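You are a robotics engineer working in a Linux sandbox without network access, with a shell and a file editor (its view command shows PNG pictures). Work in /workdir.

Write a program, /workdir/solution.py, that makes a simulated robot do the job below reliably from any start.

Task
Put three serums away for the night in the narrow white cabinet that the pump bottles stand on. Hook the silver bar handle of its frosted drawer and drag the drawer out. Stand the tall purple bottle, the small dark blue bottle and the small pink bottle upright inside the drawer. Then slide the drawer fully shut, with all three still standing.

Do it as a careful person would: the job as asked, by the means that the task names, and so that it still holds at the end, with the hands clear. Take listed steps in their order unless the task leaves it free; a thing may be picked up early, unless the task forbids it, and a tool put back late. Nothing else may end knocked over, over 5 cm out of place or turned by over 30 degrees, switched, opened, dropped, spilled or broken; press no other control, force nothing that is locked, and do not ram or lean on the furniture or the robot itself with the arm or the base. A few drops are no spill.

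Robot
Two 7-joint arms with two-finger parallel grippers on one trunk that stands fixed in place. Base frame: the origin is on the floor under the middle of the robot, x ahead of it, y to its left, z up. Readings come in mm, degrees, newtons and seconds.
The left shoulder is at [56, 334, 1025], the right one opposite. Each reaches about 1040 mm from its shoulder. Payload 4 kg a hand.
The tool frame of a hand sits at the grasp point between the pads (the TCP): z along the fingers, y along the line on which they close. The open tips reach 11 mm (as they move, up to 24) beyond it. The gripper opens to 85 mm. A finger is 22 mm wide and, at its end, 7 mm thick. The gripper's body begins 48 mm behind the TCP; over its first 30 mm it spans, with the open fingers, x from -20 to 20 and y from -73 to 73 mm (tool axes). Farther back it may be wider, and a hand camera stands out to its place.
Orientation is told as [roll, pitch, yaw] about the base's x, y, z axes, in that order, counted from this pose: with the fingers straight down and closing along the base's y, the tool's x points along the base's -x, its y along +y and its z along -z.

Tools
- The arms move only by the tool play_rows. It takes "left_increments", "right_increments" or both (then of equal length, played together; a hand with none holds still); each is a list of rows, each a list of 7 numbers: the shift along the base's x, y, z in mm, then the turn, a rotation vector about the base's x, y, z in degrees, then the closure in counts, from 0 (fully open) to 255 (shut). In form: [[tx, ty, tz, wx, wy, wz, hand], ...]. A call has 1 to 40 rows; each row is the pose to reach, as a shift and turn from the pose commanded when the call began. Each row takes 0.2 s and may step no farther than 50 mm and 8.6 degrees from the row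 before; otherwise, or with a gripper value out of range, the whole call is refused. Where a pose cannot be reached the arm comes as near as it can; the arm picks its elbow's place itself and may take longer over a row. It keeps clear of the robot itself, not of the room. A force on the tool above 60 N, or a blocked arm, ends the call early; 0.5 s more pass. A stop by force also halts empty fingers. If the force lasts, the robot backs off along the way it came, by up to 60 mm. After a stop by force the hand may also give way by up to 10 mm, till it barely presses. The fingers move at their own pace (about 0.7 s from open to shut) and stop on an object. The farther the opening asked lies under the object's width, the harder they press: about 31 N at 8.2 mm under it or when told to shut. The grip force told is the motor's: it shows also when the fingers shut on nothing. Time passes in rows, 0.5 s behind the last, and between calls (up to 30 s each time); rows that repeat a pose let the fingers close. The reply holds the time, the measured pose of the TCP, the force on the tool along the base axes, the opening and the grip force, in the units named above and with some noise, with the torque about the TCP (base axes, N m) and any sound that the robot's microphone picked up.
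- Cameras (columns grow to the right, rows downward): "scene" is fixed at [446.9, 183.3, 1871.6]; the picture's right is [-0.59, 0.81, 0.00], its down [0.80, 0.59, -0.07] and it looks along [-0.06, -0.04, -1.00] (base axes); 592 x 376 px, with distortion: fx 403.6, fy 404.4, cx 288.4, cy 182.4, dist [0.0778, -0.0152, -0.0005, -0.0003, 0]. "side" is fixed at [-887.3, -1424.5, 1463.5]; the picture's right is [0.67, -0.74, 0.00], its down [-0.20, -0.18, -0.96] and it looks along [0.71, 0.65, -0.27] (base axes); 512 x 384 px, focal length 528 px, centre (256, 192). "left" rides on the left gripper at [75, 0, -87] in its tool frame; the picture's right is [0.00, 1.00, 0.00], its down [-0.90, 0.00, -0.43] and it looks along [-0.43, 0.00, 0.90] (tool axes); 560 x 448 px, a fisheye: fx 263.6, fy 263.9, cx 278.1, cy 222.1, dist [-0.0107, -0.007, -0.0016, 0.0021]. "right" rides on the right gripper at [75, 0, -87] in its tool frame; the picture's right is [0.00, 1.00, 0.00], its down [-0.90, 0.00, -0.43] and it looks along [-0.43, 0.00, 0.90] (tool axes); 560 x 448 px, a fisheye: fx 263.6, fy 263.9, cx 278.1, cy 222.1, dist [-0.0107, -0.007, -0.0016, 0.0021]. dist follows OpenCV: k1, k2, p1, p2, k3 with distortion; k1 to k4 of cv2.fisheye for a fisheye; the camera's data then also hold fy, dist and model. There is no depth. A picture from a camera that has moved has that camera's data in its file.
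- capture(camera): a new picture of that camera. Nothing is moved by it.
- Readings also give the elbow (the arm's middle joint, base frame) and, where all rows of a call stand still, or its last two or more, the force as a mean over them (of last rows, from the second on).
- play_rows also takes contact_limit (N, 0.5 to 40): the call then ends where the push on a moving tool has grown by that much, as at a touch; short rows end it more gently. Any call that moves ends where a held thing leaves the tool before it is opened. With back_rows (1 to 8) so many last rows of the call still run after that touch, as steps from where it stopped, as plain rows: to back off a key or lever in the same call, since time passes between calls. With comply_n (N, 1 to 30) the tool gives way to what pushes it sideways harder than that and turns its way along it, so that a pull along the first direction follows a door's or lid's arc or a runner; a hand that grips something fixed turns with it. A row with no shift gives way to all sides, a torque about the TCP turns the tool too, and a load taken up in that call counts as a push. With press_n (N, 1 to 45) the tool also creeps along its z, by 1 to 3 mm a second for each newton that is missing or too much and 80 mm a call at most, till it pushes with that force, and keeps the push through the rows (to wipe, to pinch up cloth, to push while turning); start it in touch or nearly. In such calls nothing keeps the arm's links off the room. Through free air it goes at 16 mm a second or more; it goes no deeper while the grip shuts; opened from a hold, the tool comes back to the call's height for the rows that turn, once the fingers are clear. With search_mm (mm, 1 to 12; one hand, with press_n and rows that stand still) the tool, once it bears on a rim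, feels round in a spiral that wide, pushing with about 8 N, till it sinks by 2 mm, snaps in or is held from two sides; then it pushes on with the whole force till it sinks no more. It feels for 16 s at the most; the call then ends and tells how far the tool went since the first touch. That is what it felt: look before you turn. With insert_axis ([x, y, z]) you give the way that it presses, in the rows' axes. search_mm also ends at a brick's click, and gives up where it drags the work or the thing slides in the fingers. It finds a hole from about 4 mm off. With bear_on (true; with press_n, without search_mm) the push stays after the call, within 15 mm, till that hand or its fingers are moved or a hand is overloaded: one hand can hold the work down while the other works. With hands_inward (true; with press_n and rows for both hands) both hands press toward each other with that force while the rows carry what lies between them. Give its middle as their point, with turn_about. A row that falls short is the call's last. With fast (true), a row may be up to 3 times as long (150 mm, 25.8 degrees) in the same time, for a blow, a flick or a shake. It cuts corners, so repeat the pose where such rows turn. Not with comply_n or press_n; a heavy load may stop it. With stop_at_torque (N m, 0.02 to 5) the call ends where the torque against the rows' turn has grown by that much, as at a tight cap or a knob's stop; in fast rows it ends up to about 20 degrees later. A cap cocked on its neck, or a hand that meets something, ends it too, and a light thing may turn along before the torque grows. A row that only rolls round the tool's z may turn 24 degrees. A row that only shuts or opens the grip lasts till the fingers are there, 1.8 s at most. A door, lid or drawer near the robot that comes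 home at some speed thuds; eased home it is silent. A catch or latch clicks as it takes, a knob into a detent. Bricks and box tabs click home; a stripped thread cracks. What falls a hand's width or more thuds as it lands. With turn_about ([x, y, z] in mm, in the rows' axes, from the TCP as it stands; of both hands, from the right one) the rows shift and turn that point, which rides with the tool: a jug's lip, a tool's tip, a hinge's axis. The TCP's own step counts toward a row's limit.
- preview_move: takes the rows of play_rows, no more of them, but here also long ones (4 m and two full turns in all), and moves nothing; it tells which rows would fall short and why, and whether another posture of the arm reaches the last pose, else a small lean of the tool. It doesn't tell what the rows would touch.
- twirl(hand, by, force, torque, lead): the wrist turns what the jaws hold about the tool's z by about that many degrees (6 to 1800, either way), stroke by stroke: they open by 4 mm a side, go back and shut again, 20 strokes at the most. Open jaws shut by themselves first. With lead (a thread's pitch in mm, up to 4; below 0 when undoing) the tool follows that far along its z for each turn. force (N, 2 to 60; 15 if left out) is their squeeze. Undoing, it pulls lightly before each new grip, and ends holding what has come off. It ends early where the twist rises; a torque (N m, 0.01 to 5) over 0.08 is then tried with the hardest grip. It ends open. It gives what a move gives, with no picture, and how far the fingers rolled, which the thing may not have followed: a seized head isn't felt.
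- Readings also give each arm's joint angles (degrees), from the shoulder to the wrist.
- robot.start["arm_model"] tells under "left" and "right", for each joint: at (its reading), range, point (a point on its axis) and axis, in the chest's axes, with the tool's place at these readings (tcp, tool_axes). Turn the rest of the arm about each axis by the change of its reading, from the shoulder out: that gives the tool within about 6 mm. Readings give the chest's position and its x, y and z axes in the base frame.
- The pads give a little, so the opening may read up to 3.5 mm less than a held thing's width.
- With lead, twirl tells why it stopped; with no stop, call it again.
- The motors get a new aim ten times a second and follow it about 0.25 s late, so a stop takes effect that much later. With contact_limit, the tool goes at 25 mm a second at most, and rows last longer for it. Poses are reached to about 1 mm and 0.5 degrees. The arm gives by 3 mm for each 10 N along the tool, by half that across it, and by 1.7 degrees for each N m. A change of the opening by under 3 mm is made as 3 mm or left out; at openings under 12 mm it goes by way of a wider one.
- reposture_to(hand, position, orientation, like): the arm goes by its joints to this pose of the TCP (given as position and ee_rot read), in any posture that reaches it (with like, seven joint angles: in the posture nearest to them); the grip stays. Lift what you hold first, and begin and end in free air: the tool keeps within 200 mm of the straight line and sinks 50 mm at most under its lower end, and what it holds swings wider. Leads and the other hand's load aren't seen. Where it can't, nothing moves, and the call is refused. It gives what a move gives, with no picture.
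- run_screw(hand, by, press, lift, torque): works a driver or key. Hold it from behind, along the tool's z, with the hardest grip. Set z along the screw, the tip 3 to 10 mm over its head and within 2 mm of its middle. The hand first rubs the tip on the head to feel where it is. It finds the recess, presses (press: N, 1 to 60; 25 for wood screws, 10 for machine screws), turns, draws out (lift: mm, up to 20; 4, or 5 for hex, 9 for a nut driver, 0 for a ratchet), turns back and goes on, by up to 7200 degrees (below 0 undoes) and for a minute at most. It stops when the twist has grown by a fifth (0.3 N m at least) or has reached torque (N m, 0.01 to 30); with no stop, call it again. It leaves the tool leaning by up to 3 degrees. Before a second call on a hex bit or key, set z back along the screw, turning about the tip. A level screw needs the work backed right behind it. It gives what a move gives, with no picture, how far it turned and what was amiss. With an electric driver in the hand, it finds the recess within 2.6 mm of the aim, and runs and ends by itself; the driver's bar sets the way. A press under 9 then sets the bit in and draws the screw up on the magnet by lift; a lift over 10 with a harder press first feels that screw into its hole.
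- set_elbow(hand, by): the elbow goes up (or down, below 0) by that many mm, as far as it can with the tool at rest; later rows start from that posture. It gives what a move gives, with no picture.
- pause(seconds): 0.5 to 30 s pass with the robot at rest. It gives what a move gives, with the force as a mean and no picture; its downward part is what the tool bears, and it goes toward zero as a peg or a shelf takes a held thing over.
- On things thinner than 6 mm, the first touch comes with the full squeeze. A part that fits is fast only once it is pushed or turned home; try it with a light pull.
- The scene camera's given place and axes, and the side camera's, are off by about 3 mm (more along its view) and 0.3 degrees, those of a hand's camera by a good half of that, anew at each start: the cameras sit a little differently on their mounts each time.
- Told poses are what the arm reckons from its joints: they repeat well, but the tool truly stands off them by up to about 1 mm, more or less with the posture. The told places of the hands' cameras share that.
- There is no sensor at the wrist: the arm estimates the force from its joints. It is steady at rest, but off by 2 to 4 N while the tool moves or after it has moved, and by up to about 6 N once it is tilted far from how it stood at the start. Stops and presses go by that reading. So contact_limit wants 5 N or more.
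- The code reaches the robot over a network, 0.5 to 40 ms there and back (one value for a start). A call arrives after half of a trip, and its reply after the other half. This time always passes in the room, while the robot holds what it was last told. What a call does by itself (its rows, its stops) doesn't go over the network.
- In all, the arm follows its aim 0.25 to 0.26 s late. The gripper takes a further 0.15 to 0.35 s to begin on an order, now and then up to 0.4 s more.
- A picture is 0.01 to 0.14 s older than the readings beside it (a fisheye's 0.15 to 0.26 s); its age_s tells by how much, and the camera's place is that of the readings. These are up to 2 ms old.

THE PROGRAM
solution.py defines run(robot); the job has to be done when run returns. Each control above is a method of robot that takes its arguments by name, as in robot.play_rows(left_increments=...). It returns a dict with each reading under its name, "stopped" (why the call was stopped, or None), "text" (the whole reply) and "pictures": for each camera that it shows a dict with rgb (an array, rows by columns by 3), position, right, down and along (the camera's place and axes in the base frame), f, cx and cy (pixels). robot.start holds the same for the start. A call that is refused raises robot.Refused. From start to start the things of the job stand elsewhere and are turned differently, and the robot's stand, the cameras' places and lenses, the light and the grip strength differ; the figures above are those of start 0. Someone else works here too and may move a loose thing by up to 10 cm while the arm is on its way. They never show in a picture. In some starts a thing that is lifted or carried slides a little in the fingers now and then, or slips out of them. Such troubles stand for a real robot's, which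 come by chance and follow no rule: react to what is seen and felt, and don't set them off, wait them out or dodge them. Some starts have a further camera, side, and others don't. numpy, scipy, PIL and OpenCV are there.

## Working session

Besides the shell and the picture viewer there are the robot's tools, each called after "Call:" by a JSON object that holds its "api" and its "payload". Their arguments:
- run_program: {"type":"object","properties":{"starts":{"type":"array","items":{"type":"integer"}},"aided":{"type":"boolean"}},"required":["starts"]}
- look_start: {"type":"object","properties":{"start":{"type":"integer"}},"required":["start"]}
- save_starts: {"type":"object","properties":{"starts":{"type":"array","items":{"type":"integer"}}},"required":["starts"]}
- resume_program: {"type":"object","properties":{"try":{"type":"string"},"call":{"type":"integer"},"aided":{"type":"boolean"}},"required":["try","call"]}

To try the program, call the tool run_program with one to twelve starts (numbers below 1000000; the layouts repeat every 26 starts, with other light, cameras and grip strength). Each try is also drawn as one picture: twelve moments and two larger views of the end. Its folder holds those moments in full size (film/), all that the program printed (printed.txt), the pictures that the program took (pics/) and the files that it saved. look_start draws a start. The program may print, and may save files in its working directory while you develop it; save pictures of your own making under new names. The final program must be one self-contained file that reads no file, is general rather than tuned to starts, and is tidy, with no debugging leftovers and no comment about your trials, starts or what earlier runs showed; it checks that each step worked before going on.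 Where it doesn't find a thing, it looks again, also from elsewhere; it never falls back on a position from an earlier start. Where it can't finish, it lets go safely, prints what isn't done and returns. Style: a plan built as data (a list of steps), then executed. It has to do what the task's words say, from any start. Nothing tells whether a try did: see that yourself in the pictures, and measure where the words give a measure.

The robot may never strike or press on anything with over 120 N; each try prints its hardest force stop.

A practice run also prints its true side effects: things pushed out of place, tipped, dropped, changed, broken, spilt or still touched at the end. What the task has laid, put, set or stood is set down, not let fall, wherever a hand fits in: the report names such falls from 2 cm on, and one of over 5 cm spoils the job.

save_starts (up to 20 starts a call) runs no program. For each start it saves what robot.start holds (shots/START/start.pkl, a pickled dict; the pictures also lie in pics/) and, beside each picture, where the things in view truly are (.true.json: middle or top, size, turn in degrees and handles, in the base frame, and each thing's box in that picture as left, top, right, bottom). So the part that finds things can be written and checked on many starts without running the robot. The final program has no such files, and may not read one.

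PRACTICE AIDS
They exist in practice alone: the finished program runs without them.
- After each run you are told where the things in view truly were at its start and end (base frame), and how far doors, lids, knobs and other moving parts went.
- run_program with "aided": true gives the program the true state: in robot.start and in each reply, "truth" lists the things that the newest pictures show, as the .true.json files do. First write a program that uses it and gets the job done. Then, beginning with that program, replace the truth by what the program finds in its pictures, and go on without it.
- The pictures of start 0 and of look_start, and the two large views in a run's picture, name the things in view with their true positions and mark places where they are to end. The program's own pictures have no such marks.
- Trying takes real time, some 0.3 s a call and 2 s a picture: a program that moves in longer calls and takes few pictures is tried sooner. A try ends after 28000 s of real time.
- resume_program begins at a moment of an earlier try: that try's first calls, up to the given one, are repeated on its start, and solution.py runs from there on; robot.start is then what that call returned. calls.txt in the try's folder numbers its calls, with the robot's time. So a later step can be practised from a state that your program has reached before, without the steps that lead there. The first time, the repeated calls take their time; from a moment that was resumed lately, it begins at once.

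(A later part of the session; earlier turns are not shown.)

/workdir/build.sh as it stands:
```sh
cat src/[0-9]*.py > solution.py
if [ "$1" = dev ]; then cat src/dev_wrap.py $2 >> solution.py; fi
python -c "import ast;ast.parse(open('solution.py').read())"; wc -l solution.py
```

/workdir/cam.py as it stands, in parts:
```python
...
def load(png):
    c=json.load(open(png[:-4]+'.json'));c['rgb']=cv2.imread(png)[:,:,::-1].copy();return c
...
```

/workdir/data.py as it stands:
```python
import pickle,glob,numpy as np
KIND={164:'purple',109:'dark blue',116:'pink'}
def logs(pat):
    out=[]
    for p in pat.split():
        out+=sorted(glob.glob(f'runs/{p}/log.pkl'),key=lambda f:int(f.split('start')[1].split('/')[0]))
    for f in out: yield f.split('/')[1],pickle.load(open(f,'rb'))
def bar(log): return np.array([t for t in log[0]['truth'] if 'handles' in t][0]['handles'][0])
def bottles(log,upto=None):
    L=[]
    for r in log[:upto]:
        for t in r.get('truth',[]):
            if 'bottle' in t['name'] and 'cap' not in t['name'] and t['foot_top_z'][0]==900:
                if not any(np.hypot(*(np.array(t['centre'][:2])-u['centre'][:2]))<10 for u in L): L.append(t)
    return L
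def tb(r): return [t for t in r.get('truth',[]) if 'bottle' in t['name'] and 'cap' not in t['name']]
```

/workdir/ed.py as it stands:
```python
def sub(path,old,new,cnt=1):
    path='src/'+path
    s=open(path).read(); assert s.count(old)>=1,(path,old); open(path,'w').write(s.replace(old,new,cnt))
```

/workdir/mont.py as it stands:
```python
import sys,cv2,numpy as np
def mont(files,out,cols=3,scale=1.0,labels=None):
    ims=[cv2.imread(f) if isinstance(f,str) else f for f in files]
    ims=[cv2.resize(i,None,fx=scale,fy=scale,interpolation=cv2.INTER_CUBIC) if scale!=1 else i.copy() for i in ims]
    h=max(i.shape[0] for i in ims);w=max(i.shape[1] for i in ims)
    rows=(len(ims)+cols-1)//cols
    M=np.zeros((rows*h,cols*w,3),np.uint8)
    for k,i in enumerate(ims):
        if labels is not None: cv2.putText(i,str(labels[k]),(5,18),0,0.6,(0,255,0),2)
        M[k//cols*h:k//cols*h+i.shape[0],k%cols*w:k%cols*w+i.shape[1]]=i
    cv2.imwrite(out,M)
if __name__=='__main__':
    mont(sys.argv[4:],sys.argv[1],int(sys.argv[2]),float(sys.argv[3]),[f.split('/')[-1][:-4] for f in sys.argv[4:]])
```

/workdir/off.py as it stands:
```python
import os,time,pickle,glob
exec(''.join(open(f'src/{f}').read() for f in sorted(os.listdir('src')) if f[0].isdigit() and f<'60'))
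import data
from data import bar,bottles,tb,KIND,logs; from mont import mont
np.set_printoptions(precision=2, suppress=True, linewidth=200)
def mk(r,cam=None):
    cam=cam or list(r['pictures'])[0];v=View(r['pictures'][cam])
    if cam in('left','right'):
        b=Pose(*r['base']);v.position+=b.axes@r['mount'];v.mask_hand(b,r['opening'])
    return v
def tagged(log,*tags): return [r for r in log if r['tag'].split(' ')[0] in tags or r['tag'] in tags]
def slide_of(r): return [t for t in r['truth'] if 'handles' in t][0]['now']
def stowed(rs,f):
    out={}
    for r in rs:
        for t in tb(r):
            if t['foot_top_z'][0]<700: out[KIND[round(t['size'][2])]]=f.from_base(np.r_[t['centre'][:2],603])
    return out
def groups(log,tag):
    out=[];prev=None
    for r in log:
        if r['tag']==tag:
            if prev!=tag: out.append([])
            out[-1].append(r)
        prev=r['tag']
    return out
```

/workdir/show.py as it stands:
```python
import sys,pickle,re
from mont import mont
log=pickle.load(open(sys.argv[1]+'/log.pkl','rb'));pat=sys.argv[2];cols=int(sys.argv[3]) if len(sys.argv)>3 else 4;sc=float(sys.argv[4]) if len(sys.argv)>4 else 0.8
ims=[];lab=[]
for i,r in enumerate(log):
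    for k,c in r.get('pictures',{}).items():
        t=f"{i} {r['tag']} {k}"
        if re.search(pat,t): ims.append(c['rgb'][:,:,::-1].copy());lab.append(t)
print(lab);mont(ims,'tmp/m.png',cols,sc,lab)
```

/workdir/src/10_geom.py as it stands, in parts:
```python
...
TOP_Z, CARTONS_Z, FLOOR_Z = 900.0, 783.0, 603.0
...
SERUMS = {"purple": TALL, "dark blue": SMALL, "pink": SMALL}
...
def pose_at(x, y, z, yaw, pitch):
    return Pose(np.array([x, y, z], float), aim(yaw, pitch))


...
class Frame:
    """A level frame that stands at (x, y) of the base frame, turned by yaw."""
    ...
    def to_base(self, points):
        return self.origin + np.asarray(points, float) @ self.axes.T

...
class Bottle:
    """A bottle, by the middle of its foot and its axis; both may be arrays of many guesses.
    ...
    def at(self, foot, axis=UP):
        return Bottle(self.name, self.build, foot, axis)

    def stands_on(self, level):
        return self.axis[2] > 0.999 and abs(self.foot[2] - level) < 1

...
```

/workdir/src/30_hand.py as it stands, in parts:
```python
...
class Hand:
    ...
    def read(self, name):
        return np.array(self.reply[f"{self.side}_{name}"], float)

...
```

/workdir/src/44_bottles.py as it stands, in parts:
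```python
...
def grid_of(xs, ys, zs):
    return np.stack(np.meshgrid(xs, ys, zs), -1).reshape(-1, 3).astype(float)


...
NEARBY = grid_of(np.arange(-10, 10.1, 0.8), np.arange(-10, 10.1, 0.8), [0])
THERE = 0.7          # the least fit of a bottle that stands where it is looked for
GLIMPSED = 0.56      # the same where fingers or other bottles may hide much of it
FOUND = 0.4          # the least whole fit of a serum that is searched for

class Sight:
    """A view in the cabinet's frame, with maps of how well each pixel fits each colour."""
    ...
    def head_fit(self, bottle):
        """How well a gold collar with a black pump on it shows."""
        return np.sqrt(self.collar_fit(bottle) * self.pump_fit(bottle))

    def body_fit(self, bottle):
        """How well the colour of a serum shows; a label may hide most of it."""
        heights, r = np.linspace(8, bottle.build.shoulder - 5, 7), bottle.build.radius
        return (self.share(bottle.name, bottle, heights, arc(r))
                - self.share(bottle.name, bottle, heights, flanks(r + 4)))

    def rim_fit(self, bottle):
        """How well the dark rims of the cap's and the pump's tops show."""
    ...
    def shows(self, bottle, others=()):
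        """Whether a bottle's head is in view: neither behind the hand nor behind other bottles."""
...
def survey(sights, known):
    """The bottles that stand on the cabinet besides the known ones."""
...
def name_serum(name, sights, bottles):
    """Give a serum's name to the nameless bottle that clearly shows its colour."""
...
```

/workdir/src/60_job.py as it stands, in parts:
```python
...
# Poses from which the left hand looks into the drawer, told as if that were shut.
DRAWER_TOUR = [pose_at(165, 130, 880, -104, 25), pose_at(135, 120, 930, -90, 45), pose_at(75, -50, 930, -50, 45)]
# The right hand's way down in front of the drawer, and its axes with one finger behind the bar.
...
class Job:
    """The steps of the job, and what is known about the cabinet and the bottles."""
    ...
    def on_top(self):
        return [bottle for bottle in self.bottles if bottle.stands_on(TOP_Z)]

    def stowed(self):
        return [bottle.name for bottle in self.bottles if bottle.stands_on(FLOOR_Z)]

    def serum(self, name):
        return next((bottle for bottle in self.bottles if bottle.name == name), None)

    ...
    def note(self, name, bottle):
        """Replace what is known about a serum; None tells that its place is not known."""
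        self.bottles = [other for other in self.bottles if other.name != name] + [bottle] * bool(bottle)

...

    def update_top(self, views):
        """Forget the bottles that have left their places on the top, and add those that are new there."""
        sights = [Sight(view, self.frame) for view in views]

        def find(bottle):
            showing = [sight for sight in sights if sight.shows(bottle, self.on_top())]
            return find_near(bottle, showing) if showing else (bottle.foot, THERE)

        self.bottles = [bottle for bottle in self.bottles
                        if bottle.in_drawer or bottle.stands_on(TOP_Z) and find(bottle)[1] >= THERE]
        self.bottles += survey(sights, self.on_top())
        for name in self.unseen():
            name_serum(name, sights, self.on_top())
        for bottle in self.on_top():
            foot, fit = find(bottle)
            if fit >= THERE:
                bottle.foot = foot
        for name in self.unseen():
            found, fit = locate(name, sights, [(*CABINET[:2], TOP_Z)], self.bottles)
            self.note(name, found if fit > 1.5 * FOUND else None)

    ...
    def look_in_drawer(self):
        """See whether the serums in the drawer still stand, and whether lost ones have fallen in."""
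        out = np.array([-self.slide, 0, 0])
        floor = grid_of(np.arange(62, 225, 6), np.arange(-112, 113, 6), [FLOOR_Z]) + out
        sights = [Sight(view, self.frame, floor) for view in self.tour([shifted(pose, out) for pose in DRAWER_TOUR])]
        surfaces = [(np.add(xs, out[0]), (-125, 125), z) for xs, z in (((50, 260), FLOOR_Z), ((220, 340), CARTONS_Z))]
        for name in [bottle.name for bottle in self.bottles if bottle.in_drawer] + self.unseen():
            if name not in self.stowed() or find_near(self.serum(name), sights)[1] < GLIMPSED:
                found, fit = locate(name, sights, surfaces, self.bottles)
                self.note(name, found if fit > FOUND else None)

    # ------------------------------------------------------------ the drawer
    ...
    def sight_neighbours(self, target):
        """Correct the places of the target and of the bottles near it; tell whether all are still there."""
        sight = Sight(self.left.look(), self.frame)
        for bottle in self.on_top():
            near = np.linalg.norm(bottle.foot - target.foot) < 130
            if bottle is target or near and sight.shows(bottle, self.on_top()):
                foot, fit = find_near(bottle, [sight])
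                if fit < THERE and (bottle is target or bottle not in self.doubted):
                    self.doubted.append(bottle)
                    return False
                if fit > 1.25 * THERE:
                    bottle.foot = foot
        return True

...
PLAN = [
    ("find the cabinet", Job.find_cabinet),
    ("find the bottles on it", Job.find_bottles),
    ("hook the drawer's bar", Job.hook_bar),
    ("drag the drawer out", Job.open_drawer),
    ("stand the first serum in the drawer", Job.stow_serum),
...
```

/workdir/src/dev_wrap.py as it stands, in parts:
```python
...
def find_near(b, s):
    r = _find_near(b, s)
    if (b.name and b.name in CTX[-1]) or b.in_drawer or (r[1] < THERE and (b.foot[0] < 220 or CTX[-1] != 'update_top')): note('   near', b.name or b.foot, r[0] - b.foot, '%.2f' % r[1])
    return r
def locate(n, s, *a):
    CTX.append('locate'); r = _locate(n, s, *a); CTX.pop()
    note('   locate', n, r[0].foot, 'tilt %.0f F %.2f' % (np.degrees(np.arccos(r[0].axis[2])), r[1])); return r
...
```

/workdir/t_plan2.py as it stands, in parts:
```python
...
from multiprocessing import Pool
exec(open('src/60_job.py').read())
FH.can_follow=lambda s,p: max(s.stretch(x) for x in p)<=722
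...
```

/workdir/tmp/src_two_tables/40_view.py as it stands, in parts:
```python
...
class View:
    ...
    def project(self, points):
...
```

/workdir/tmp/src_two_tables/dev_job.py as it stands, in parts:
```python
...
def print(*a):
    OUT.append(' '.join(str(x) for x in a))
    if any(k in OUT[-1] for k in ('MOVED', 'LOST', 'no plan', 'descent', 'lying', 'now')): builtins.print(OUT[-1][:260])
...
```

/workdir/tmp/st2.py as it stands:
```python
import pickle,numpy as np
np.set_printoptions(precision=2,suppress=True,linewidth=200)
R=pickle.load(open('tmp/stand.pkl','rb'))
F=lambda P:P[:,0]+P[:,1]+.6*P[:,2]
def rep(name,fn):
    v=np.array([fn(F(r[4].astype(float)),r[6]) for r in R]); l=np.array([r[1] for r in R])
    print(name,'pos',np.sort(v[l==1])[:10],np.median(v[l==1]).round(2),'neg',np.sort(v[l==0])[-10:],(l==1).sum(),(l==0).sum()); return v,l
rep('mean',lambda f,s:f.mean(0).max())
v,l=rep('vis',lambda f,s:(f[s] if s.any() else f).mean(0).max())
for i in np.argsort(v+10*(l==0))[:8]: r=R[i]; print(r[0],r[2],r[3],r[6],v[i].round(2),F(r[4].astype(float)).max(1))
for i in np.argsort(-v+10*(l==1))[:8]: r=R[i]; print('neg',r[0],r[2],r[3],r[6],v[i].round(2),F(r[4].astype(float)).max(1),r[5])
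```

View /workdir/tmp/m.png

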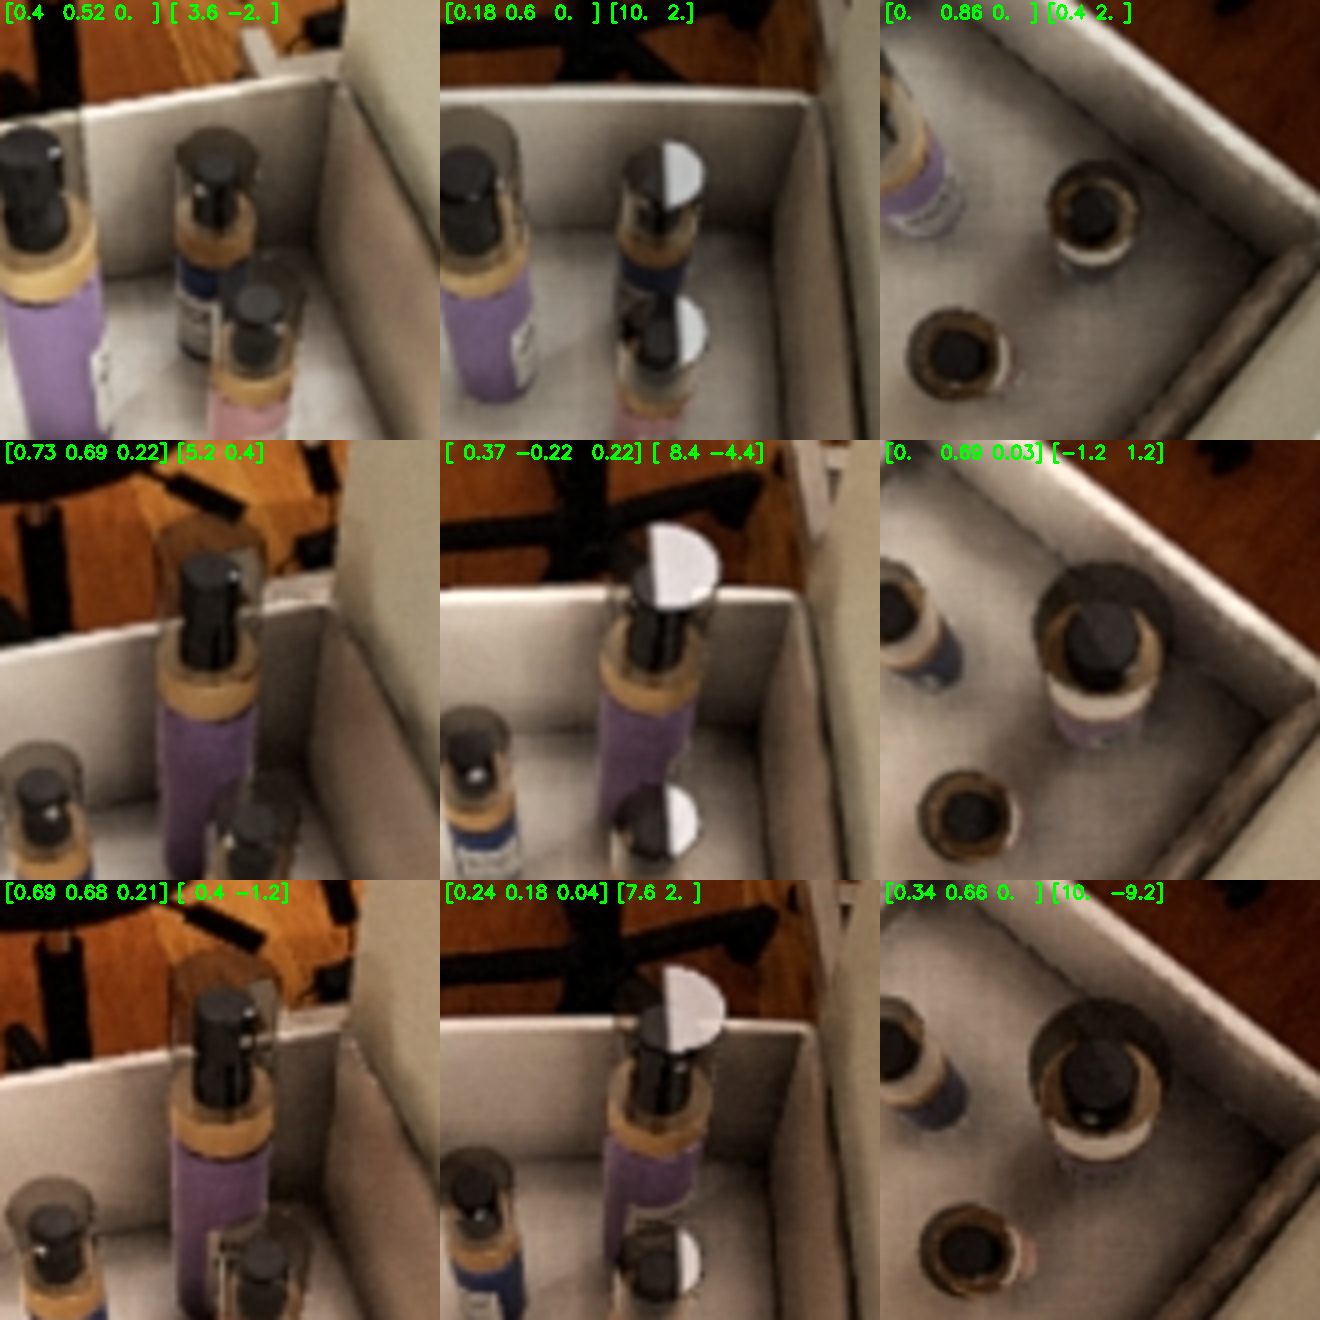

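```bash
cd /workdir && python - <<'E'
from ed import sub
sub('60_job.py','''DRAWER_TOUR = [pose_at(165, 130, 880, -104, 25), pose_at(135, 120, 930, -90, 45), pose_at(75, -50, 930, -50, 45)]''',
'''DRAWER_TOUR = [pose_at(165, 130, 880, -104, 25), pose_at(210, 90, 925, -110, 38),
               pose_at(90, 90, 930, -85, 45), pose_at(75, -50, 930, -50, 45)]''')
sub('60_job.py','''            if name not in self.stowed() or find_near(self.serum(name), sights)[1] < GLIMPSED:
                found, fit = locate(name, sights, surfaces, self.bottles)
                self.note(name, found if fit > FOUND else None)
''','''            stands = self.find(self.serum(name), sights)[1] if name in self.stowed() else 0
            if stands < THERE:
                found, fit = locate(name, sights, surfaces, self.bottles)
                if fit > FOUND or stands < GLIMPSED:
                    self.note(name, found if fit > FOUND else None)
''')
sub('60_job.py','''        sights = [Sight(view, self.frame) for view in views]

        def find(bottle):
            showing = [sight for sight in sights if sight.shows(bottle, self.on_top())]
            return find_near(bottle, showing) if showing else (bottle.foot, THERE)

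        self.bottles = [bottle for bottle in self.bottles
                        if bottle.in_drawer or bottle.stands_on(TOP_Z) and find(bottle)[1] >= THERE]
''','''        sights = [Sight(view, self.frame) for view in views]
        self.bottles = [bottle for bottle in self.bottles
                        if bottle.in_drawer or bottle.stands_on(TOP_Z) and self.find(bottle, sights)[1] >= THERE]
''')
sub('60_job.py','''            foot, fit = find(bottle)
''','''            foot, fit = self.find(bottle, sights)
''')
sub('60_job.py','''    def update_top(self, views):''','''    def find(self, bottle, sights):
        """A standing bottle's foot and fit, by those sights in which its neighbours do not hide it."""
        others = [other for other in self.bottles if other.stands_on(bottle.foot[2])]
        showing = [sight for sight in sights if sight.shows(bottle, others)]
        return find_near(bottle, showing) if showing else (bottle.foot, THERE)

    def update_top(self, views):''')
E
sh build.sh dev
```

```text
1364 solution.py
```

Call:
{"api": "run_program", "payload": {"starts": [103,117,121,101], "aided": true}}

```text
start 103: the program ran to its end; ended at 296 s after 167 calls; force stops 0; side effects: none; picture: runs/026_start103/film.png
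truly, at the start (base frame, mm): serum cabinet drawer middle [865.0, 207.0, 647.0], slid to 0.0 (shut 0.0, open 330.0); serum bottle middle [812.0, 184.0, 982.0], turned -154.0 degrees; serum bottle middle [750.0, 142.0, 955.0], turned -135.0 degrees; serum bottle middle [861.0, 43.0, 958.0], turned -6.0 degrees
truly, at the end (base frame, mm): serum cabinet drawer middle [865.0, 207.0, 647.0], slid to -0.0 (shut 0.0, open 330.0); serum bottle middle [808.0, 129.0, 685.0], turned 104.0 degrees; serum bottle middle [854.0, 83.0, 658.0], turned 160.0 degrees; serum bottle middle [879.0, 150.0, 661.0], turned -23.0 degrees; serum bottle cap middle [808.0, 129.0, 754.0], turned 104.0 degrees; serum bottle cap middle [854.0, 83.0, 703.0], turned 160.0 degrees; serum bottle cap middle [785.0, 316.0, 1016.0], turned -53.0 degrees; hydra serum box middle [887.0, 273.0, 693.0], turned -47.0 degrees; calm serum box middle [930.0, 230.0, 693.0], turned -43.0 degrees; firming serum box middle [844.0, 314.0, 693.0], turned -42.0 degrees; daily toner box middle [972.0, 187.0, 693.0], turned -46.0 degrees; cleanser bottle cap middle [872.0, 389.0, 1053.0], turned -41.0 degrees; serum bottle middle [785.0, 316.0, 963.0], turned -53.0 degrees; serum bottle middle [788.0, 236.0, 959.0], turned -55.0 degrees; serum bottle middle [875.0, 218.0, 966.0], turned -41.0 degrees; serum bottle cap middle [909.0, 433.0, 1048.0], turned -50.0 degrees
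truly, parts that move: serum cabinet drawer slides from 0 (shut) to 330 (open) mm: 0 at the start, 0 to 322.7 on the way, -0 at the end; backrest release lever turns from 0 (shut) to 25 (open) degrees: -0 at the start, -0 to -0 on the way, -0 at the end
The three serums stand in the drawer, and it is shut.

start 117: the program ran to its end; ended at 297 s after 164 calls; force stops 0; side effects: none; picture: runs/026_start117/film.png
truly, at the start (base frame, mm): serum cabinet drawer middle [900.0, 101.0, 647.0], slid to 0.0 (shut 0.0, open 330.0); serum bottle middle [892.0, -90.0, 982.0], turned -17.0 degrees; serum bottle middle [860.0, 54.0, 955.0], turned -135.0 degrees; serum bottle middle [738.0, 33.0, 958.0], turned -170.0 degrees
truly, at the end (base frame, mm): serum cabinet drawer middle [900.0, 101.0, 647.0], slid to 0.3 (shut 0.0, open 330.0); serum bottle middle [892.0, -29.0, 685.0], turned -50.0 degrees; serum bottle middle [849.0, 17.0, 658.0], turned 175.0 degrees; serum bottle middle [918.0, 40.0, 661.0], turned 177.0 degrees; serum bottle cap middle [849.0, 17.0, 703.0], turned 175.0 degrees; serum bottle cap middle [892.0, -29.0, 754.0], turned -50.0 degrees; hydra serum box middle [922.0, 167.0, 693.0], turned -48.0 degrees; calm serum box middle [965.0, 124.0, 693.0], turned -43.0 degrees; firming serum box middle [880.0, 208.0, 693.0], turned -42.0 degrees; daily toner box middle [1007.0, 80.0, 693.0], turned -46.0 degrees; serum bottle middle [899.0, 148.0, 959.0], turned -55.0 degrees; serum bottle cap middle [895.0, 228.0, 1016.0], turned -53.0 degrees; hydra serum box middle [982.0, 225.0, 693.0], turned -47.0 degrees; calm serum box middle [1024.0, 184.0, 693.0], turned -48.0 degrees; daily toner box middle [1067.0, 142.0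, 693.0], turned -47.0 degrees; firming serum box middle [941.0, 269.0, 693.0], turned -45.0 degrees
truly, parts that move: serum cabinet drawer slides from 0 (shut) to 330 (open) mm: 0 at the start, 0 to 321.3 on the way, 0.3 at the end; backrest release lever turns from 0 (shut) to 25 (open) degrees: -0 at the start, -0 to -0 on the way, -0 at the end
The three serums stand in the drawer, and it is shut.

start 121: the program ran to its end; ended at 293 s after 165 calls; force stops 0; side effects: none; picture: runs/026_start121/film.png
truly, at the start (base frame, mm): serum cabinet drawer middle [865.0, 207.0, 647.0], slid to 0.0 (shut 0.0, open 330.0); serum bottle middle [809.0, 130.0, 982.0], turned -23.0 degrees; serum bottle middle [741.0, 150.0, 955.0], turned -135.0 degrees; serum bottle middle [795.0, 32.0, 958.0], turned -54.0 degrees; serum bottle cap middle [741.0, 150.0, 1000.0], turned -135.0 degrees; serum bottle cap middle [777.0, 323.0, 1016.0], turned -53.0 degrees; serum bottle middle [780.0, 244.0, 959.0], turned -55.0 degrees; serum bottle cap middle [809.0, 130.0, 1051.0], turned -23.0 degrees; serum bottle middle [777.0, 323.0, 963.0], turned -53.0 degrees
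truly, at the end (base frame, mm): serum cabinet drawer middle [865.0, 207.0, 647.0], slid to -0.0 (shut 0.0, open 330.0); serum bottle middle [882.0, 151.0, 685.0], turned -45.0 degrees; serum bottle middle [855.0, 83.0, 658.0], turned 179.0 degrees; serum bottle middle [812.0, 129.0, 661.0], turned -110.0 degrees; serum bottle cap middle [855.0, 83.0, 703.0], turned 179.0 degrees; serum bottle cap middle [882.0, 151.0, 754.0], turned -45.0 degrees; serum bottle cap middle [777.0, 323.0, 1016.0], turned -53.0 degrees; hydra serum box middle [887.0, 273.0, 693.0], turned -47.0 degrees; calm serum box middle [930.0, 230.0, 693.0], turned -43.0 degrees; cleanser bottle cap middle [865.0, 397.0, 1053.0], turned -41.0 degrees; serum bottle middle [777.0, 323.0, 963.0], turned -53.0 degrees; firming serum box middle [844.0, 314.0, 693.0], turned -42.0 degrees; daily toner box middle [972.0, 187.0, 693.0], turned -46.0 degrees; serum bottle middle [780.0, 244.0, 959.0], turned -55.0 degrees; serum bottle cap middle [901.0, 441.0, 1048.0], turned -50.0 degrees; serum bottle middle [868.0, 226.0, 966.0], turned -41.0 degrees
truly, parts that move: serum cabinet drawer slides from 0 (shut) to 330 (open) mm: 0 at the start, 0 to 321.3 on the way, -0 at the end; backrest release lever turns from 0 (shut) to 25 (open) degrees: -0 at the start, -0 to -0 on the way, -0 at the end
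The three serums stand in the drawer, and it is shut.

start 101: the program ran to its end; ended at 298 s after 166 calls; force stops 0; side effects: none; picture: runs/026_start101/film.png
truly, at the start (base frame, mm): serum cabinet drawer middle [935.0, 136.0, 647.0], slid to 0.0 (shut 0.0, open 330.0); serum bottle middle [974.0, 37.0, 982.0], turned -50.0 degrees; serum bottle middle [891.0, 85.0, 955.0], turned -135.0 degrees; serum bottle middle [851.0, 110.0, 958.0], turned 53.0 degrees
truly, at the end (base frame, mm): serum cabinet drawer middle [935.0, 136.0, 647.0], slid to 0.0 (shut 0.0, open 330.0); serum bottle middle [882.0, 56.0, 685.0], turned -100.0 degrees; serum bottle middle [952.0, 81.0, 658.0], turned -155.0 degrees; serum bottle middle [925.0, 10.0, 661.0], turned 20.0 degrees; serum bottle cap middle [882.0, 56.0, 754.0], turned -100.0 degrees; serum bottle cap middle [952.0, 81.0, 703.0], turned -155.0 degrees; hydra serum box middle [958.0, 202.0, 693.0], turned -48.0 degrees; calm serum box middle [1001.0, 159.0, 693.0], turned -43.0 degrees; firming serum box middle [915.0, 243.0, 693.0], turned -42.0 degrees; daily toner box middle [1042.0, 116.0, 693.0], turned -46.0 degrees; serum bottle middle [930.0, 179.0, 959.0], turned -55.0 degrees; hydra serum box middle [1017.0, 261.0, 693.0], turned -47.0 degrees; calm serum box middle [1060.0, 219.0, 693.0], turned -48.0 degrees; firming serum box middle [977.0, 305.0, 693.0], turned -45.0 degrees; daily toner box middle [1103.0, 178.0, 693.0], turned -47.0 degrees; serum bottle cap middle [926.0, 259.0, 1016.0], turned -53.0 degrees
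truly, parts that move: serum cabinet drawer slides from 0 (shut) to 330 (open) mm: 0 at the start, 0 to 318.8 on the way, 0 at the end; backrest release lever turns from 0 (shut) to 25 (open) degrees: -0 at the start, -0 to -0 on the way, -0 at the end
The three serums stand in the drawer, and it is shut.
```

```bash
cd /workdir && for d in runs/026_*; do echo $d; grep -B4 -E "^look_in_drawer|tour" $d/out.txt | grep -E "near|locate|tour" | tr '\n' ';' | sed 's/   near//g'; echo; done; python t_stand.py 'runs/026_*'; python tmp/st2.py | head -12; python show.py runs/026_start103 '(2[89]|3[0-9]) look_in_drawer' 4 0.8
```

```text
runs/026_start101
 pink [ 2.2 -0.2  0. ] 1.41; pink [ 1.9 -0.3  0. ] 1.24; dark blue [3.1 1.6 0. ] 1.39; pink [ 1.7 -0.2  0. ] 0.74; dark blue [3.3 1.2 0. ] 1.34; purple [1.7 0.3 0. ] 0.99;
runs/026_start103
 dark blue [0.5 0.7 0. ] 1.08; dark blue [0.5 0.5 0. ] 1.12; pink [-1.2  0.9  0. ] 1.54; dark blue [ 0.7 -0.2  0. ] 0.77; pink [-1.5  0.5  0. ] 1.51; purple [0.3 2.8 0. ] 1.01;
runs/026_start117
 purple [ 2.6 -3.5  0. ] 1.19; purple [ 1.9 -2.4  0. ] 1.15; pink [ 1.5 -0.   0. ] 1.36; purple [ 2.9 -3.5  0. ] 1.03; pink [ 2.2 -0.7  0. ] 1.29; dark blue [ 1.8 -2.5  0. ] 0.63;   locate dark blue [-214.7  -23.8  603. ] tilt 0 F 0.35;
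runs/026_start121
 dark blue [2.7 1.7 0. ] 1.12; dark blue [2.9 1.  0. ] 1.06; purple [2.2 0.4 0. ] 1.32; dark blue [2.7 1.7 0. ] 0.84; purple [1.5 0.9 0. ] 1.29; pink [3.1 1.9 0. ] 0.95;
mean pos [0.63 0.77 0.77 0.84 0.96 1.01 1.03 1.03 1.06 1.08] 1.14 neg [0.19 0.19 0.2  0.2  0.2  0.21 0.21 0.21 0.22 0.23] 24 108
vis pos [0.63 0.73 0.77 0.84 0.96 0.98 1.01 1.03 1.06 1.08] 1.14 neg [0.19 0.2  0.2  0.2  0.21 0.21 0.21 0.22 0.23 0.23] 24 108
runs/026_start117 dark blue [103.82 -22.88 603.  ] [ True  True  True  True] 0.63 [0.68 0.77 0.69 1.13]
runs/026_start101 pink [101.42 -85.08 603.  ] [False  True False  True] 0.73 [0.87 0.59 0.77 0.9 ]
runs/026_start103 dark blue [105.24 -81.96 603.  ] [False  True False  True] 0.77 [0.97 0.68 0.63 0.96]
runs/026_start121 dark blue [103.29 -84.04 603.  ] [ True  True  True  True] 0.84 [1.04 0.79 1.   0.88]
runs/026_start121 pink [105.51 -19.7  603.  ] [ True  True  True  True] 0.96 [0.83 1.09 0.94 1.37]
runs/026_start101 purple [103.33 -22.14 603.  ] [False  True  True  True] 0.98 [1.2  1.   0.93 1.19]
runs/026_start103 purple [105.75 -17.61 603.  ] [ True  True  True  True] 1.01 [1.37 0.87 1.09 1.16]
runs/026_start117 purple [101.56 -85.8  603.  ] [ True  True  True  True] 1.03 [1.62 1.42 0.84 0.75]
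neg runs/026_start103 purple [105.  95. 603.] [ True False  True False] 0.23 [0.31 0.37 0.2  0.26] 0
neg runs/026_start117 purple [105.  95. 603.] [ True False  True False] 0.23 [0.3  0.36 0.19 0.24] 0
['28 look_in_drawer left', '29 look_in_drawer left', '30 look_in_drawer left']
```

```bash
cd /workdir && cat > tmp/v.py <<'E'
import sys; sys.path.insert(0,'.')
from off import *
ims=[];lab=[]
for d,n,p in (('runs/026_start117','dark blue',(103.8,-22.9)),('runs/026_start101','pink',(101.4,-85.1)),('runs/026_start103','dark blue',(105.2,-82))):
    log=pickle.load(open(d+'/log.pkl','rb'))
    g=groups(log,'look_in_drawer')[-1][:4]; f=Frame(*g[0]['frame'])
    sl=[slide_of(r) for r in g if any('handles' in t for t in r['truth'])]; sl=sl[0] if sl else 321
    floor=grid_of(np.arange(62,225,6),np.arange(-112,113,6),[FLOOR_Z])-[sl,0,0]
    b=Bottle(n,SERUMS[n],[p[0]-sl,p[1],603])
    for r in g:
        s=Sight(mk(r),f,floor); G=b.at(b.foot+NEARBY)
        P=np.array([s.head_fit(G),s.rim_fit(G),s.body_fit(G)]); F=P[0]+P[1]+.6*P[2]; i=F.argmax()
        c=s.view.project(f.to_base(b.collar)).astype(int)
        im=np.ascontiguousarray(s.view.rgb.astype(np.uint8)[c[1]-50:c[1]+50,c[0]-50:c[0]+50,::-1]); im=cv2.resize(im,None,fx=3.6,fy=3.6,interpolation=cv2.INTER_CUBIC)
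        ims.append(im); lab.append(f"{P[:,i]} {NEARBY[i,:2]}"); print(d,lab[-1],r['mount'])
mont(ims,'tmp/m.png',4,1.0,lab)
E
python tmp/v.py
```

```text
runs/026_start117 [0.57 0.03 0.13] [ 5.2 -0.4] [-0.7 -2.8 -0.7]
runs/026_start117 [0.4  0.36 0.03] [ 4.4 -4.4] [-0.7 -2.8 -0.7]
runs/026_start117 [0.18 0.49 0.04] [ 3.6 -2.8] [-0.7 -2.8 -0.7]
runs/026_start117 [0.2  0.93 0.  ] [2.8 1.2] [-0.7 -2.8 -0.7]
runs/026_start101 [0.   0.81 0.1 ] [ 2.8 -0.4] [ 2.8   2.8  -2.45]
runs/026_start101 [0.23 0.32 0.07] [ 2.  -1.2] [ 2.8   2.8  -2.45]
runs/026_start101 [0.   0.76 0.  ] [ 2.  -0.4] [ 2.8   2.8  -2.45]
runs/026_start101 [0.   0.89 0.  ] [ 2.  -0.4] [ 2.8   2.8  -2.45]
runs/026_start103 [0.25 0.73 0.  ] [-2.   0.4] [ 1.4  -0.7  -0.35]
runs/026_start103 [0.36 0.31 0.  ] [-2.8 -2. ] [ 1.4  -0.7  -0.35]
runs/026_start103 [0.   0.63 0.  ] [-2.  -1.2] [ 1.4  -0.7  -0.35]
runs/026_start103 [0.   0.96 0.  ] [-1.2 -3.6] [ 1.4  -0.7  -0.35]
```

View /workdir/tmp/m.png

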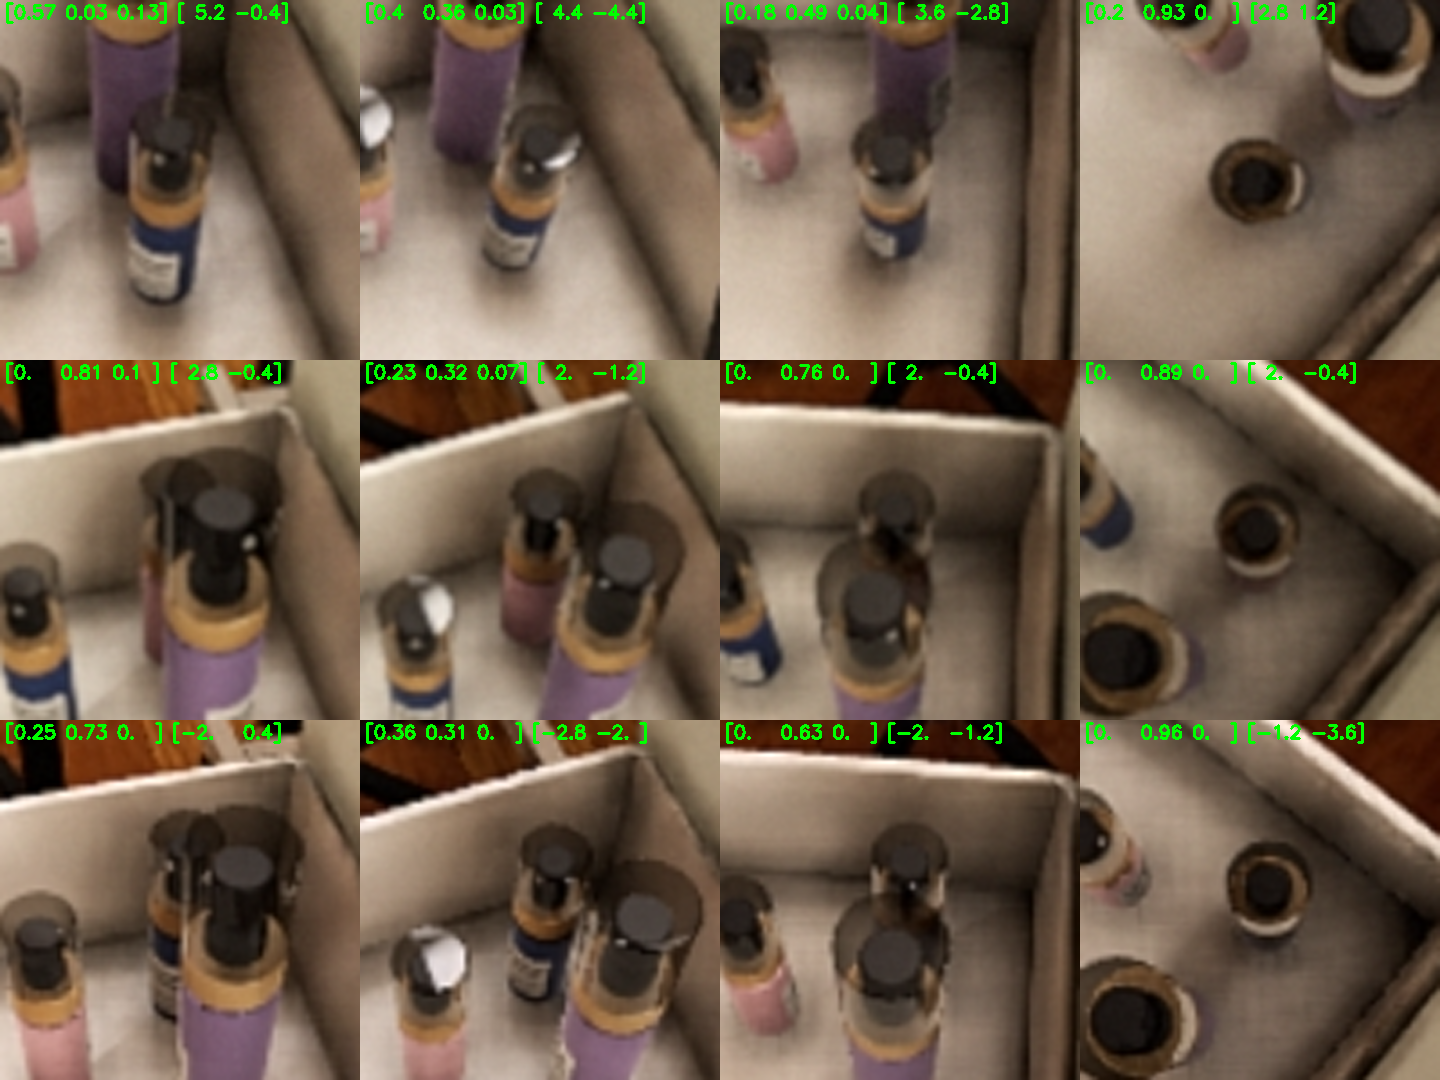

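```bash
cd /workdir && python - <<'E'
from ed import sub
sub('44_bottles.py','''GLIMPSED = 0.56      # the same where fingers or other bottles may hide much of it
''','''GLIMPSED = 0.56      # the same where the fingers hide much of it
GONE = 0.4           # under this fit a bottle is not there, however poor the light
''')
sub('60_job.py','if fit > FOUND or stands < GLIMPSED:','if fit > FOUND or stands < GONE:')
E
cat > tmp/moved.py <<'E'
import pickle,glob,numpy as np
n=0
for d in sorted(glob.glob('runs/0[12]*')):
    try: log=pickle.load(open(d+'/log.pkl','rb'))
    except Exception as e: continue
    seen={}; ev=[]
    for i,r in enumerate(log):
        for t in r.get('truth') or []:
            if 'bottle' in t['name'] and 'cap' not in t['name'] and t.get('tilt',0)<2 and abs(t['foot_top_z'][0]-900)<1.5:
                k=t.get('id') or (t['name'],round(t['size'][2]),round(t['size'][0]))
                seen.setdefault(k,[]).append((i,r['tag'],np.array(t['centre'][:2])))
    n+=1
    for k,v in seen.items():
        if k[0]=='serum bottle' and k[1] in KIND if False else False: pass
    import data
    for k,v in seen.items():
        if k[0]=='serum bottle' and k[1] in data.KIND:
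            for a,b in zip(v,v[1:]):
                if np.linalg.norm(a[2]-b[2])>4 and a[0]!=b[0]: ev.append((data.KIND[k[1]],a[:2],b[:2],(b[2]-a[2]).round()))
    if ev: print(d,ev[:3],len(ev))
print(n)
E
PYTHONPATH=. python tmp/moved.py | cut -c1-260; cat src/ex_drop.py
```

```text
runs/013_start12 [('pink', (14, 'carry0 purple'), (15, 'carry1 purple'), array([-2., -5.]))] 1
runs/022_start3 [('purple', (9, 'come_to_standing purple'), (14, 'look_in_drawer'), array([-1., -4.]))] 1
runs/022_start6 [('purple', (9, 'come_to_standing purple'), (34, 'look_in_drawer'), array([ 29., -26.]))] 1
runs/023_start105 [('purple', (9, 'come_to_standing purple'), (31, 'look_on_top'), array([ 135., -189.]))] 1
runs/023_start25 [('purple', (9, 'come_to_standing purple'), (31, 'look_on_top'), array([  28., -169.]))] 1
108

# ---- one emulated slip per run
_carry = Job.carry
def carry(self, move):
    hand = self.left
    if not hasattr(self, 'rng'):
        self.rng = np.random.default_rng(int(abs(self.robot.start['left_position'][0]) * 1000 + abs(self.robot.start['pictures']['scene']['position'][0]) * 77)); self.k = self.rng.integers(3); self.n = 0
    self.n += 1
    if self.n != self.k + 1: return _carry(self, move)
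    way = [*move.carry, shifted(move.place, 60 * UP)]
    poses = []
    for a, b in zip(way, way[1:]):
        n = steps_between(a, b, 22, 5.5); poses += [blend(a, b, (i + 1) / n) for i in range(n)]
    i = int(self.rng.random() ** DROP_POWER * (len(poses) - 1))
    poses = poses[:i + 3][-40:]
    rows = hand.rows(poses); hand.closure = hand.closure_for(2 * move.bottle.build.radius + 6)
    for row in rows['left_increments'][max(len(poses) - 3, 0):]: row[6] = hand.closure
    hand.reply = self.robot.play_rows(**rows)
    print('drop', move.bottle.name, (carried(move, hand.pose).foot + [self.slide, 0, 0]).round()); note('DROP')
    self.held = None
    return self.recover(move, [shifted(hand.pose, 40 * UP)])
Job.carry = carry
DROP_POWER = 1.5
```

```bash
cd /workdir && cat > t_nb.py <<'E'
from off import *
import sys
from multiprocessing import Pool
def one(d):
    log=pickle.load(open(d+'/log.pkl','rb')); out=[]
    V=[r for r in log if r['tag'] in('find_bottles',)]
    fc=[r for r in log if r['tag']=='find_cabinet' and list(r['pictures'])[0]!='scene']
    N=[r for r in log if r['tag'].startswith('sight_neighbours')]
    if not N: return []
    f=Frame(*N[0]['frame'])
    S=[Sight(mk(r),f) for r in fc+V]
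    B=survey(S,[])
    for n in SERUMS: name_serum(n,S,B)
    for b in B:
        sh=[s for s in S if s.shows(b,B)]
        if sh:
            foot,fit=find_near(b,sh)
            if fit>=THERE: b.foot=foot
    last=None; k=0
    for r in N[:6]:
        n=r['tag'].split(' ',1)[1]
        if last and n!=last: B=[b for b in B if b.name!=last]; k=0
        last=n; t=[b for b in B if b.name==n]
        if not t: break
        s=Sight(mk(r),f)
        for b in B:
            if b is not t[0] and s.shows(b,B):
                foot,fit=find_near(b,[s]); out.append((d,n,k,b.name,b.build.height,b.foot,np.linalg.norm(b.foot-t[0].foot),fit,np.linalg.norm(foot-b.foot)))
        k+=1
    return out
if __name__=='__main__':
    R=sum(Pool(2).map(one,sorted(glob.glob(sys.argv[1]))),[])
    pickle.dump(R,open('tmp/nb.pkl','wb'))
    for k in (0,1):
      for named in (True,False):
        for lo,hi in((0,130),(130,170),(170,210),(210,260),(260,999)):
            v=np.array([r[7] for r in R if r[2]==k and bool(r[3])==named and lo<=r[6]<hi]); e=np.array([r[8] for r in R if r[2]==k and bool(r[3])==named and lo<=r[6]<hi and r[7]>.875])
            if len(v): print(k,named,lo,len(v),'<.7:',(v<.7).sum(),'<.56:',(v<.56).sum(),'<.4:',(v<.4).sum(),np.sort(v)[:4],'err',e.max().round(1) if len(e) else '')
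E
time python t_nb.py 'runs/02[3-6]_*'
```

```text
multiprocessing.pool.RemoteTraceback: 
"""
Traceback (most recent call last):
  File "/workdir/t_nb.py", line 12, in one
    B=survey(S,[])
  File "<string>", line 635, in survey
ValueError: zero-size array to reduction operation maximum which has no identity
"""

The above exception was the direct cause of the following exception:

Traceback (most recent call last):
  File "/workdir/t_nb.py", line 32, in <module>
    R=sum(Pool(2).map(one,sorted(glob.glob(sys.argv[1]))),[])
          ~~~~~~~~~~~^^^^^^^^^^^^^^^^^^^^^^^^^^^^^^^^^^^^
ValueError: zero-size array to reduction operation maximum which has no identity

real	0m0.753s
user	0m0.512s
sys	0m0.264s
```

```bash
cd /workdir && python - <<'E'
import pickle
log=pickle.load(open('runs/026_start103/log.pkl','rb'))
print([(r['tag'],list(r['pictures'])) for r in log][:14])
E
```

```text
[('start', ['scene', 'right', 'left', 'side']), ('', ['left']), ('', ['right']), ('', ['left']), ('', ['right']), ('', ['right']), ('', ['right']), ('sight_neighbours dark blue', ['left']), ('sight_neighbours dark blue', ['left']), ('come_to_standing dark blue', ['left']), ('take dark blue', ['left']), ('look_in_drawer', ['left']), ('look_in_drawer', ['left']), ('look_in_drawer', ['left'])]
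```

```bash
cd /workdir && python - <<'E'
s=open('t_nb.py').read()
s=s.replace("""    V=[r for r in log if r['tag'] in('find_bottles',)]
    fc=[r for r in log if r['tag']=='find_cabinet' and list(r['pictures'])[0]!='scene']
""","""    V=[r for r in log if r['tag']==''][:5]; fc=[]
""")
open('t_nb.py','w').write(s)
E
time python t_nb.py 'runs/02[3-6]_*'
```

```text
0 True 0 39 <.7: 1 <.56: 0 <.4: 0 [0.6  0.73 0.85 1.04] err 3.2
0 True 130 20 <.7: 0 <.56: 0 <.4: 0 [1.01 1.26 1.42 1.45] err 6.4
0 True 170 10 <.7: 0 <.56: 0 <.4: 0 [0.88 1.52 1.55 1.58] err 11.1
0 True 210 3 <.7: 0 <.56: 0 <.4: 0 [1.84 1.85 1.91] err 1.1
0 True 260 3 <.7: 0 <.56: 0 <.4: 0 [1.69 1.7  1.85] err 4.0
0 False 0 97 <.7: 0 <.56: 0 <.4: 0 [1.01 1.06 1.12 1.16] err 6.3
0 False 130 144 <.7: 1 <.56: 1 <.4: 1 [0.09 0.86 0.9  0.93] err 9.2
0 False 170 144 <.7: 0 <.56: 0 <.4: 0 [0.77 0.79 0.91 0.91] err 10.9
0 False 210 206 <.7: 1 <.56: 1 <.4: 1 [0.17 0.74 0.77 0.78] err 11.9
0 False 260 132 <.7: 4 <.56: 3 <.4: 3 [0.08 0.11 0.21 0.65] err 13.0
1 True 0 31 <.7: 1 <.56: 0 <.4: 0 [0.57 0.87 0.91 0.97] err 3.1
1 True 130 20 <.7: 1 <.56: 0 <.4: 0 [0.63 0.76 0.86 1.08] err 10.8
1 True 170 10 <.7: 1 <.56: 1 <.4: 1 [0.34 1.59 1.61 1.75] err 3.4
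1 True 210 3 <.7: 0 <.56: 0 <.4: 0 [1.84 1.93 2.04] err 0.7
1 True 260 3 <.7: 0 <.56: 0 <.4: 0 [1.83 1.84 1.91] err 4.2
1 False 0 49 <.7: 0 <.56: 0 <.4: 0 [1.12 1.14 1.18 1.21] err 5.7
1 False 130 123 <.7: 1 <.56: 1 <.4: 1 [0.14 0.75 0.83 0.83] err 8.8
1 False 170 123 <.7: 0 <.56: 0 <.4: 0 [0.79 0.86 0.87 0.87] err 10.6
1 False 210 151 <.7: 0 <.56: 0 <.4: 0 [0.9  0.96 1.   1.  ] err 11.4
1 False 260 113 <.7: 2 <.56: 0 <.4: 0 [0.59 0.63 0.72 0.73] err 13.7
real	1m0.261s
user	1m39.373s
sys	0m3.708s
```

```bash
cd /workdir && python - <<'E'
from ed import sub
sub('60_job.py','''            near = np.linalg.norm(bottle.foot - target.foot) < 130
            if bottle is target or near and sight.shows(bottle, self.on_top()):''','''            apart = np.linalg.norm(bottle.foot - target.foot)
            if bottle is target or apart < 240 and sight.shows(bottle, self.on_top()):''')
sub('60_job.py','''                if fit > 1.25 * THERE:
''','''                if fit > 1.25 * THERE and apart < 130:
''')
E
cat > src/ex_moved.py <<'E'

# ---- one emulated move of a serum per run
_stow = Job.stow_serum
def stow(self):
    if not hasattr(self, 'rng'):
        self.rng = np.random.default_rng(int(abs(self.robot.start['left_position'][0]) * 1000 + abs(self.robot.start['pictures']['scene']['position'][0]) * 77)); self.k = self.rng.integers(2); self.n = 0
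    if self.n == self.k:
        named = [b for b in self.on_top() if b.name]; b = named[self.rng.integers(len(named))]
        for _ in range(1000):
            a = self.rng.uniform(0, 6.28); step = self.rng.choice([12, 18, 30, 60, 100]) * np.array([np.cos(a), np.sin(a), 0]); p = b.foot + step
            if 40 < p[0] < 180 and abs(p[1]) < 150 and all(o is b or np.linalg.norm(o.foot - p) > 50 for o in self.on_top()): break
        print('moved', b.name, b.foot.round(), step.round()); note('MOVED', b.name, b.foot, step); b.foot = p
    self.n += 1
    return _stow(self)
PLAN[4:7] = [(w, stow) for w, _ in PLAN[4:7]]
E
sh build.sh dev src/ex_moved.py
```

```text
1380 solution.py
```

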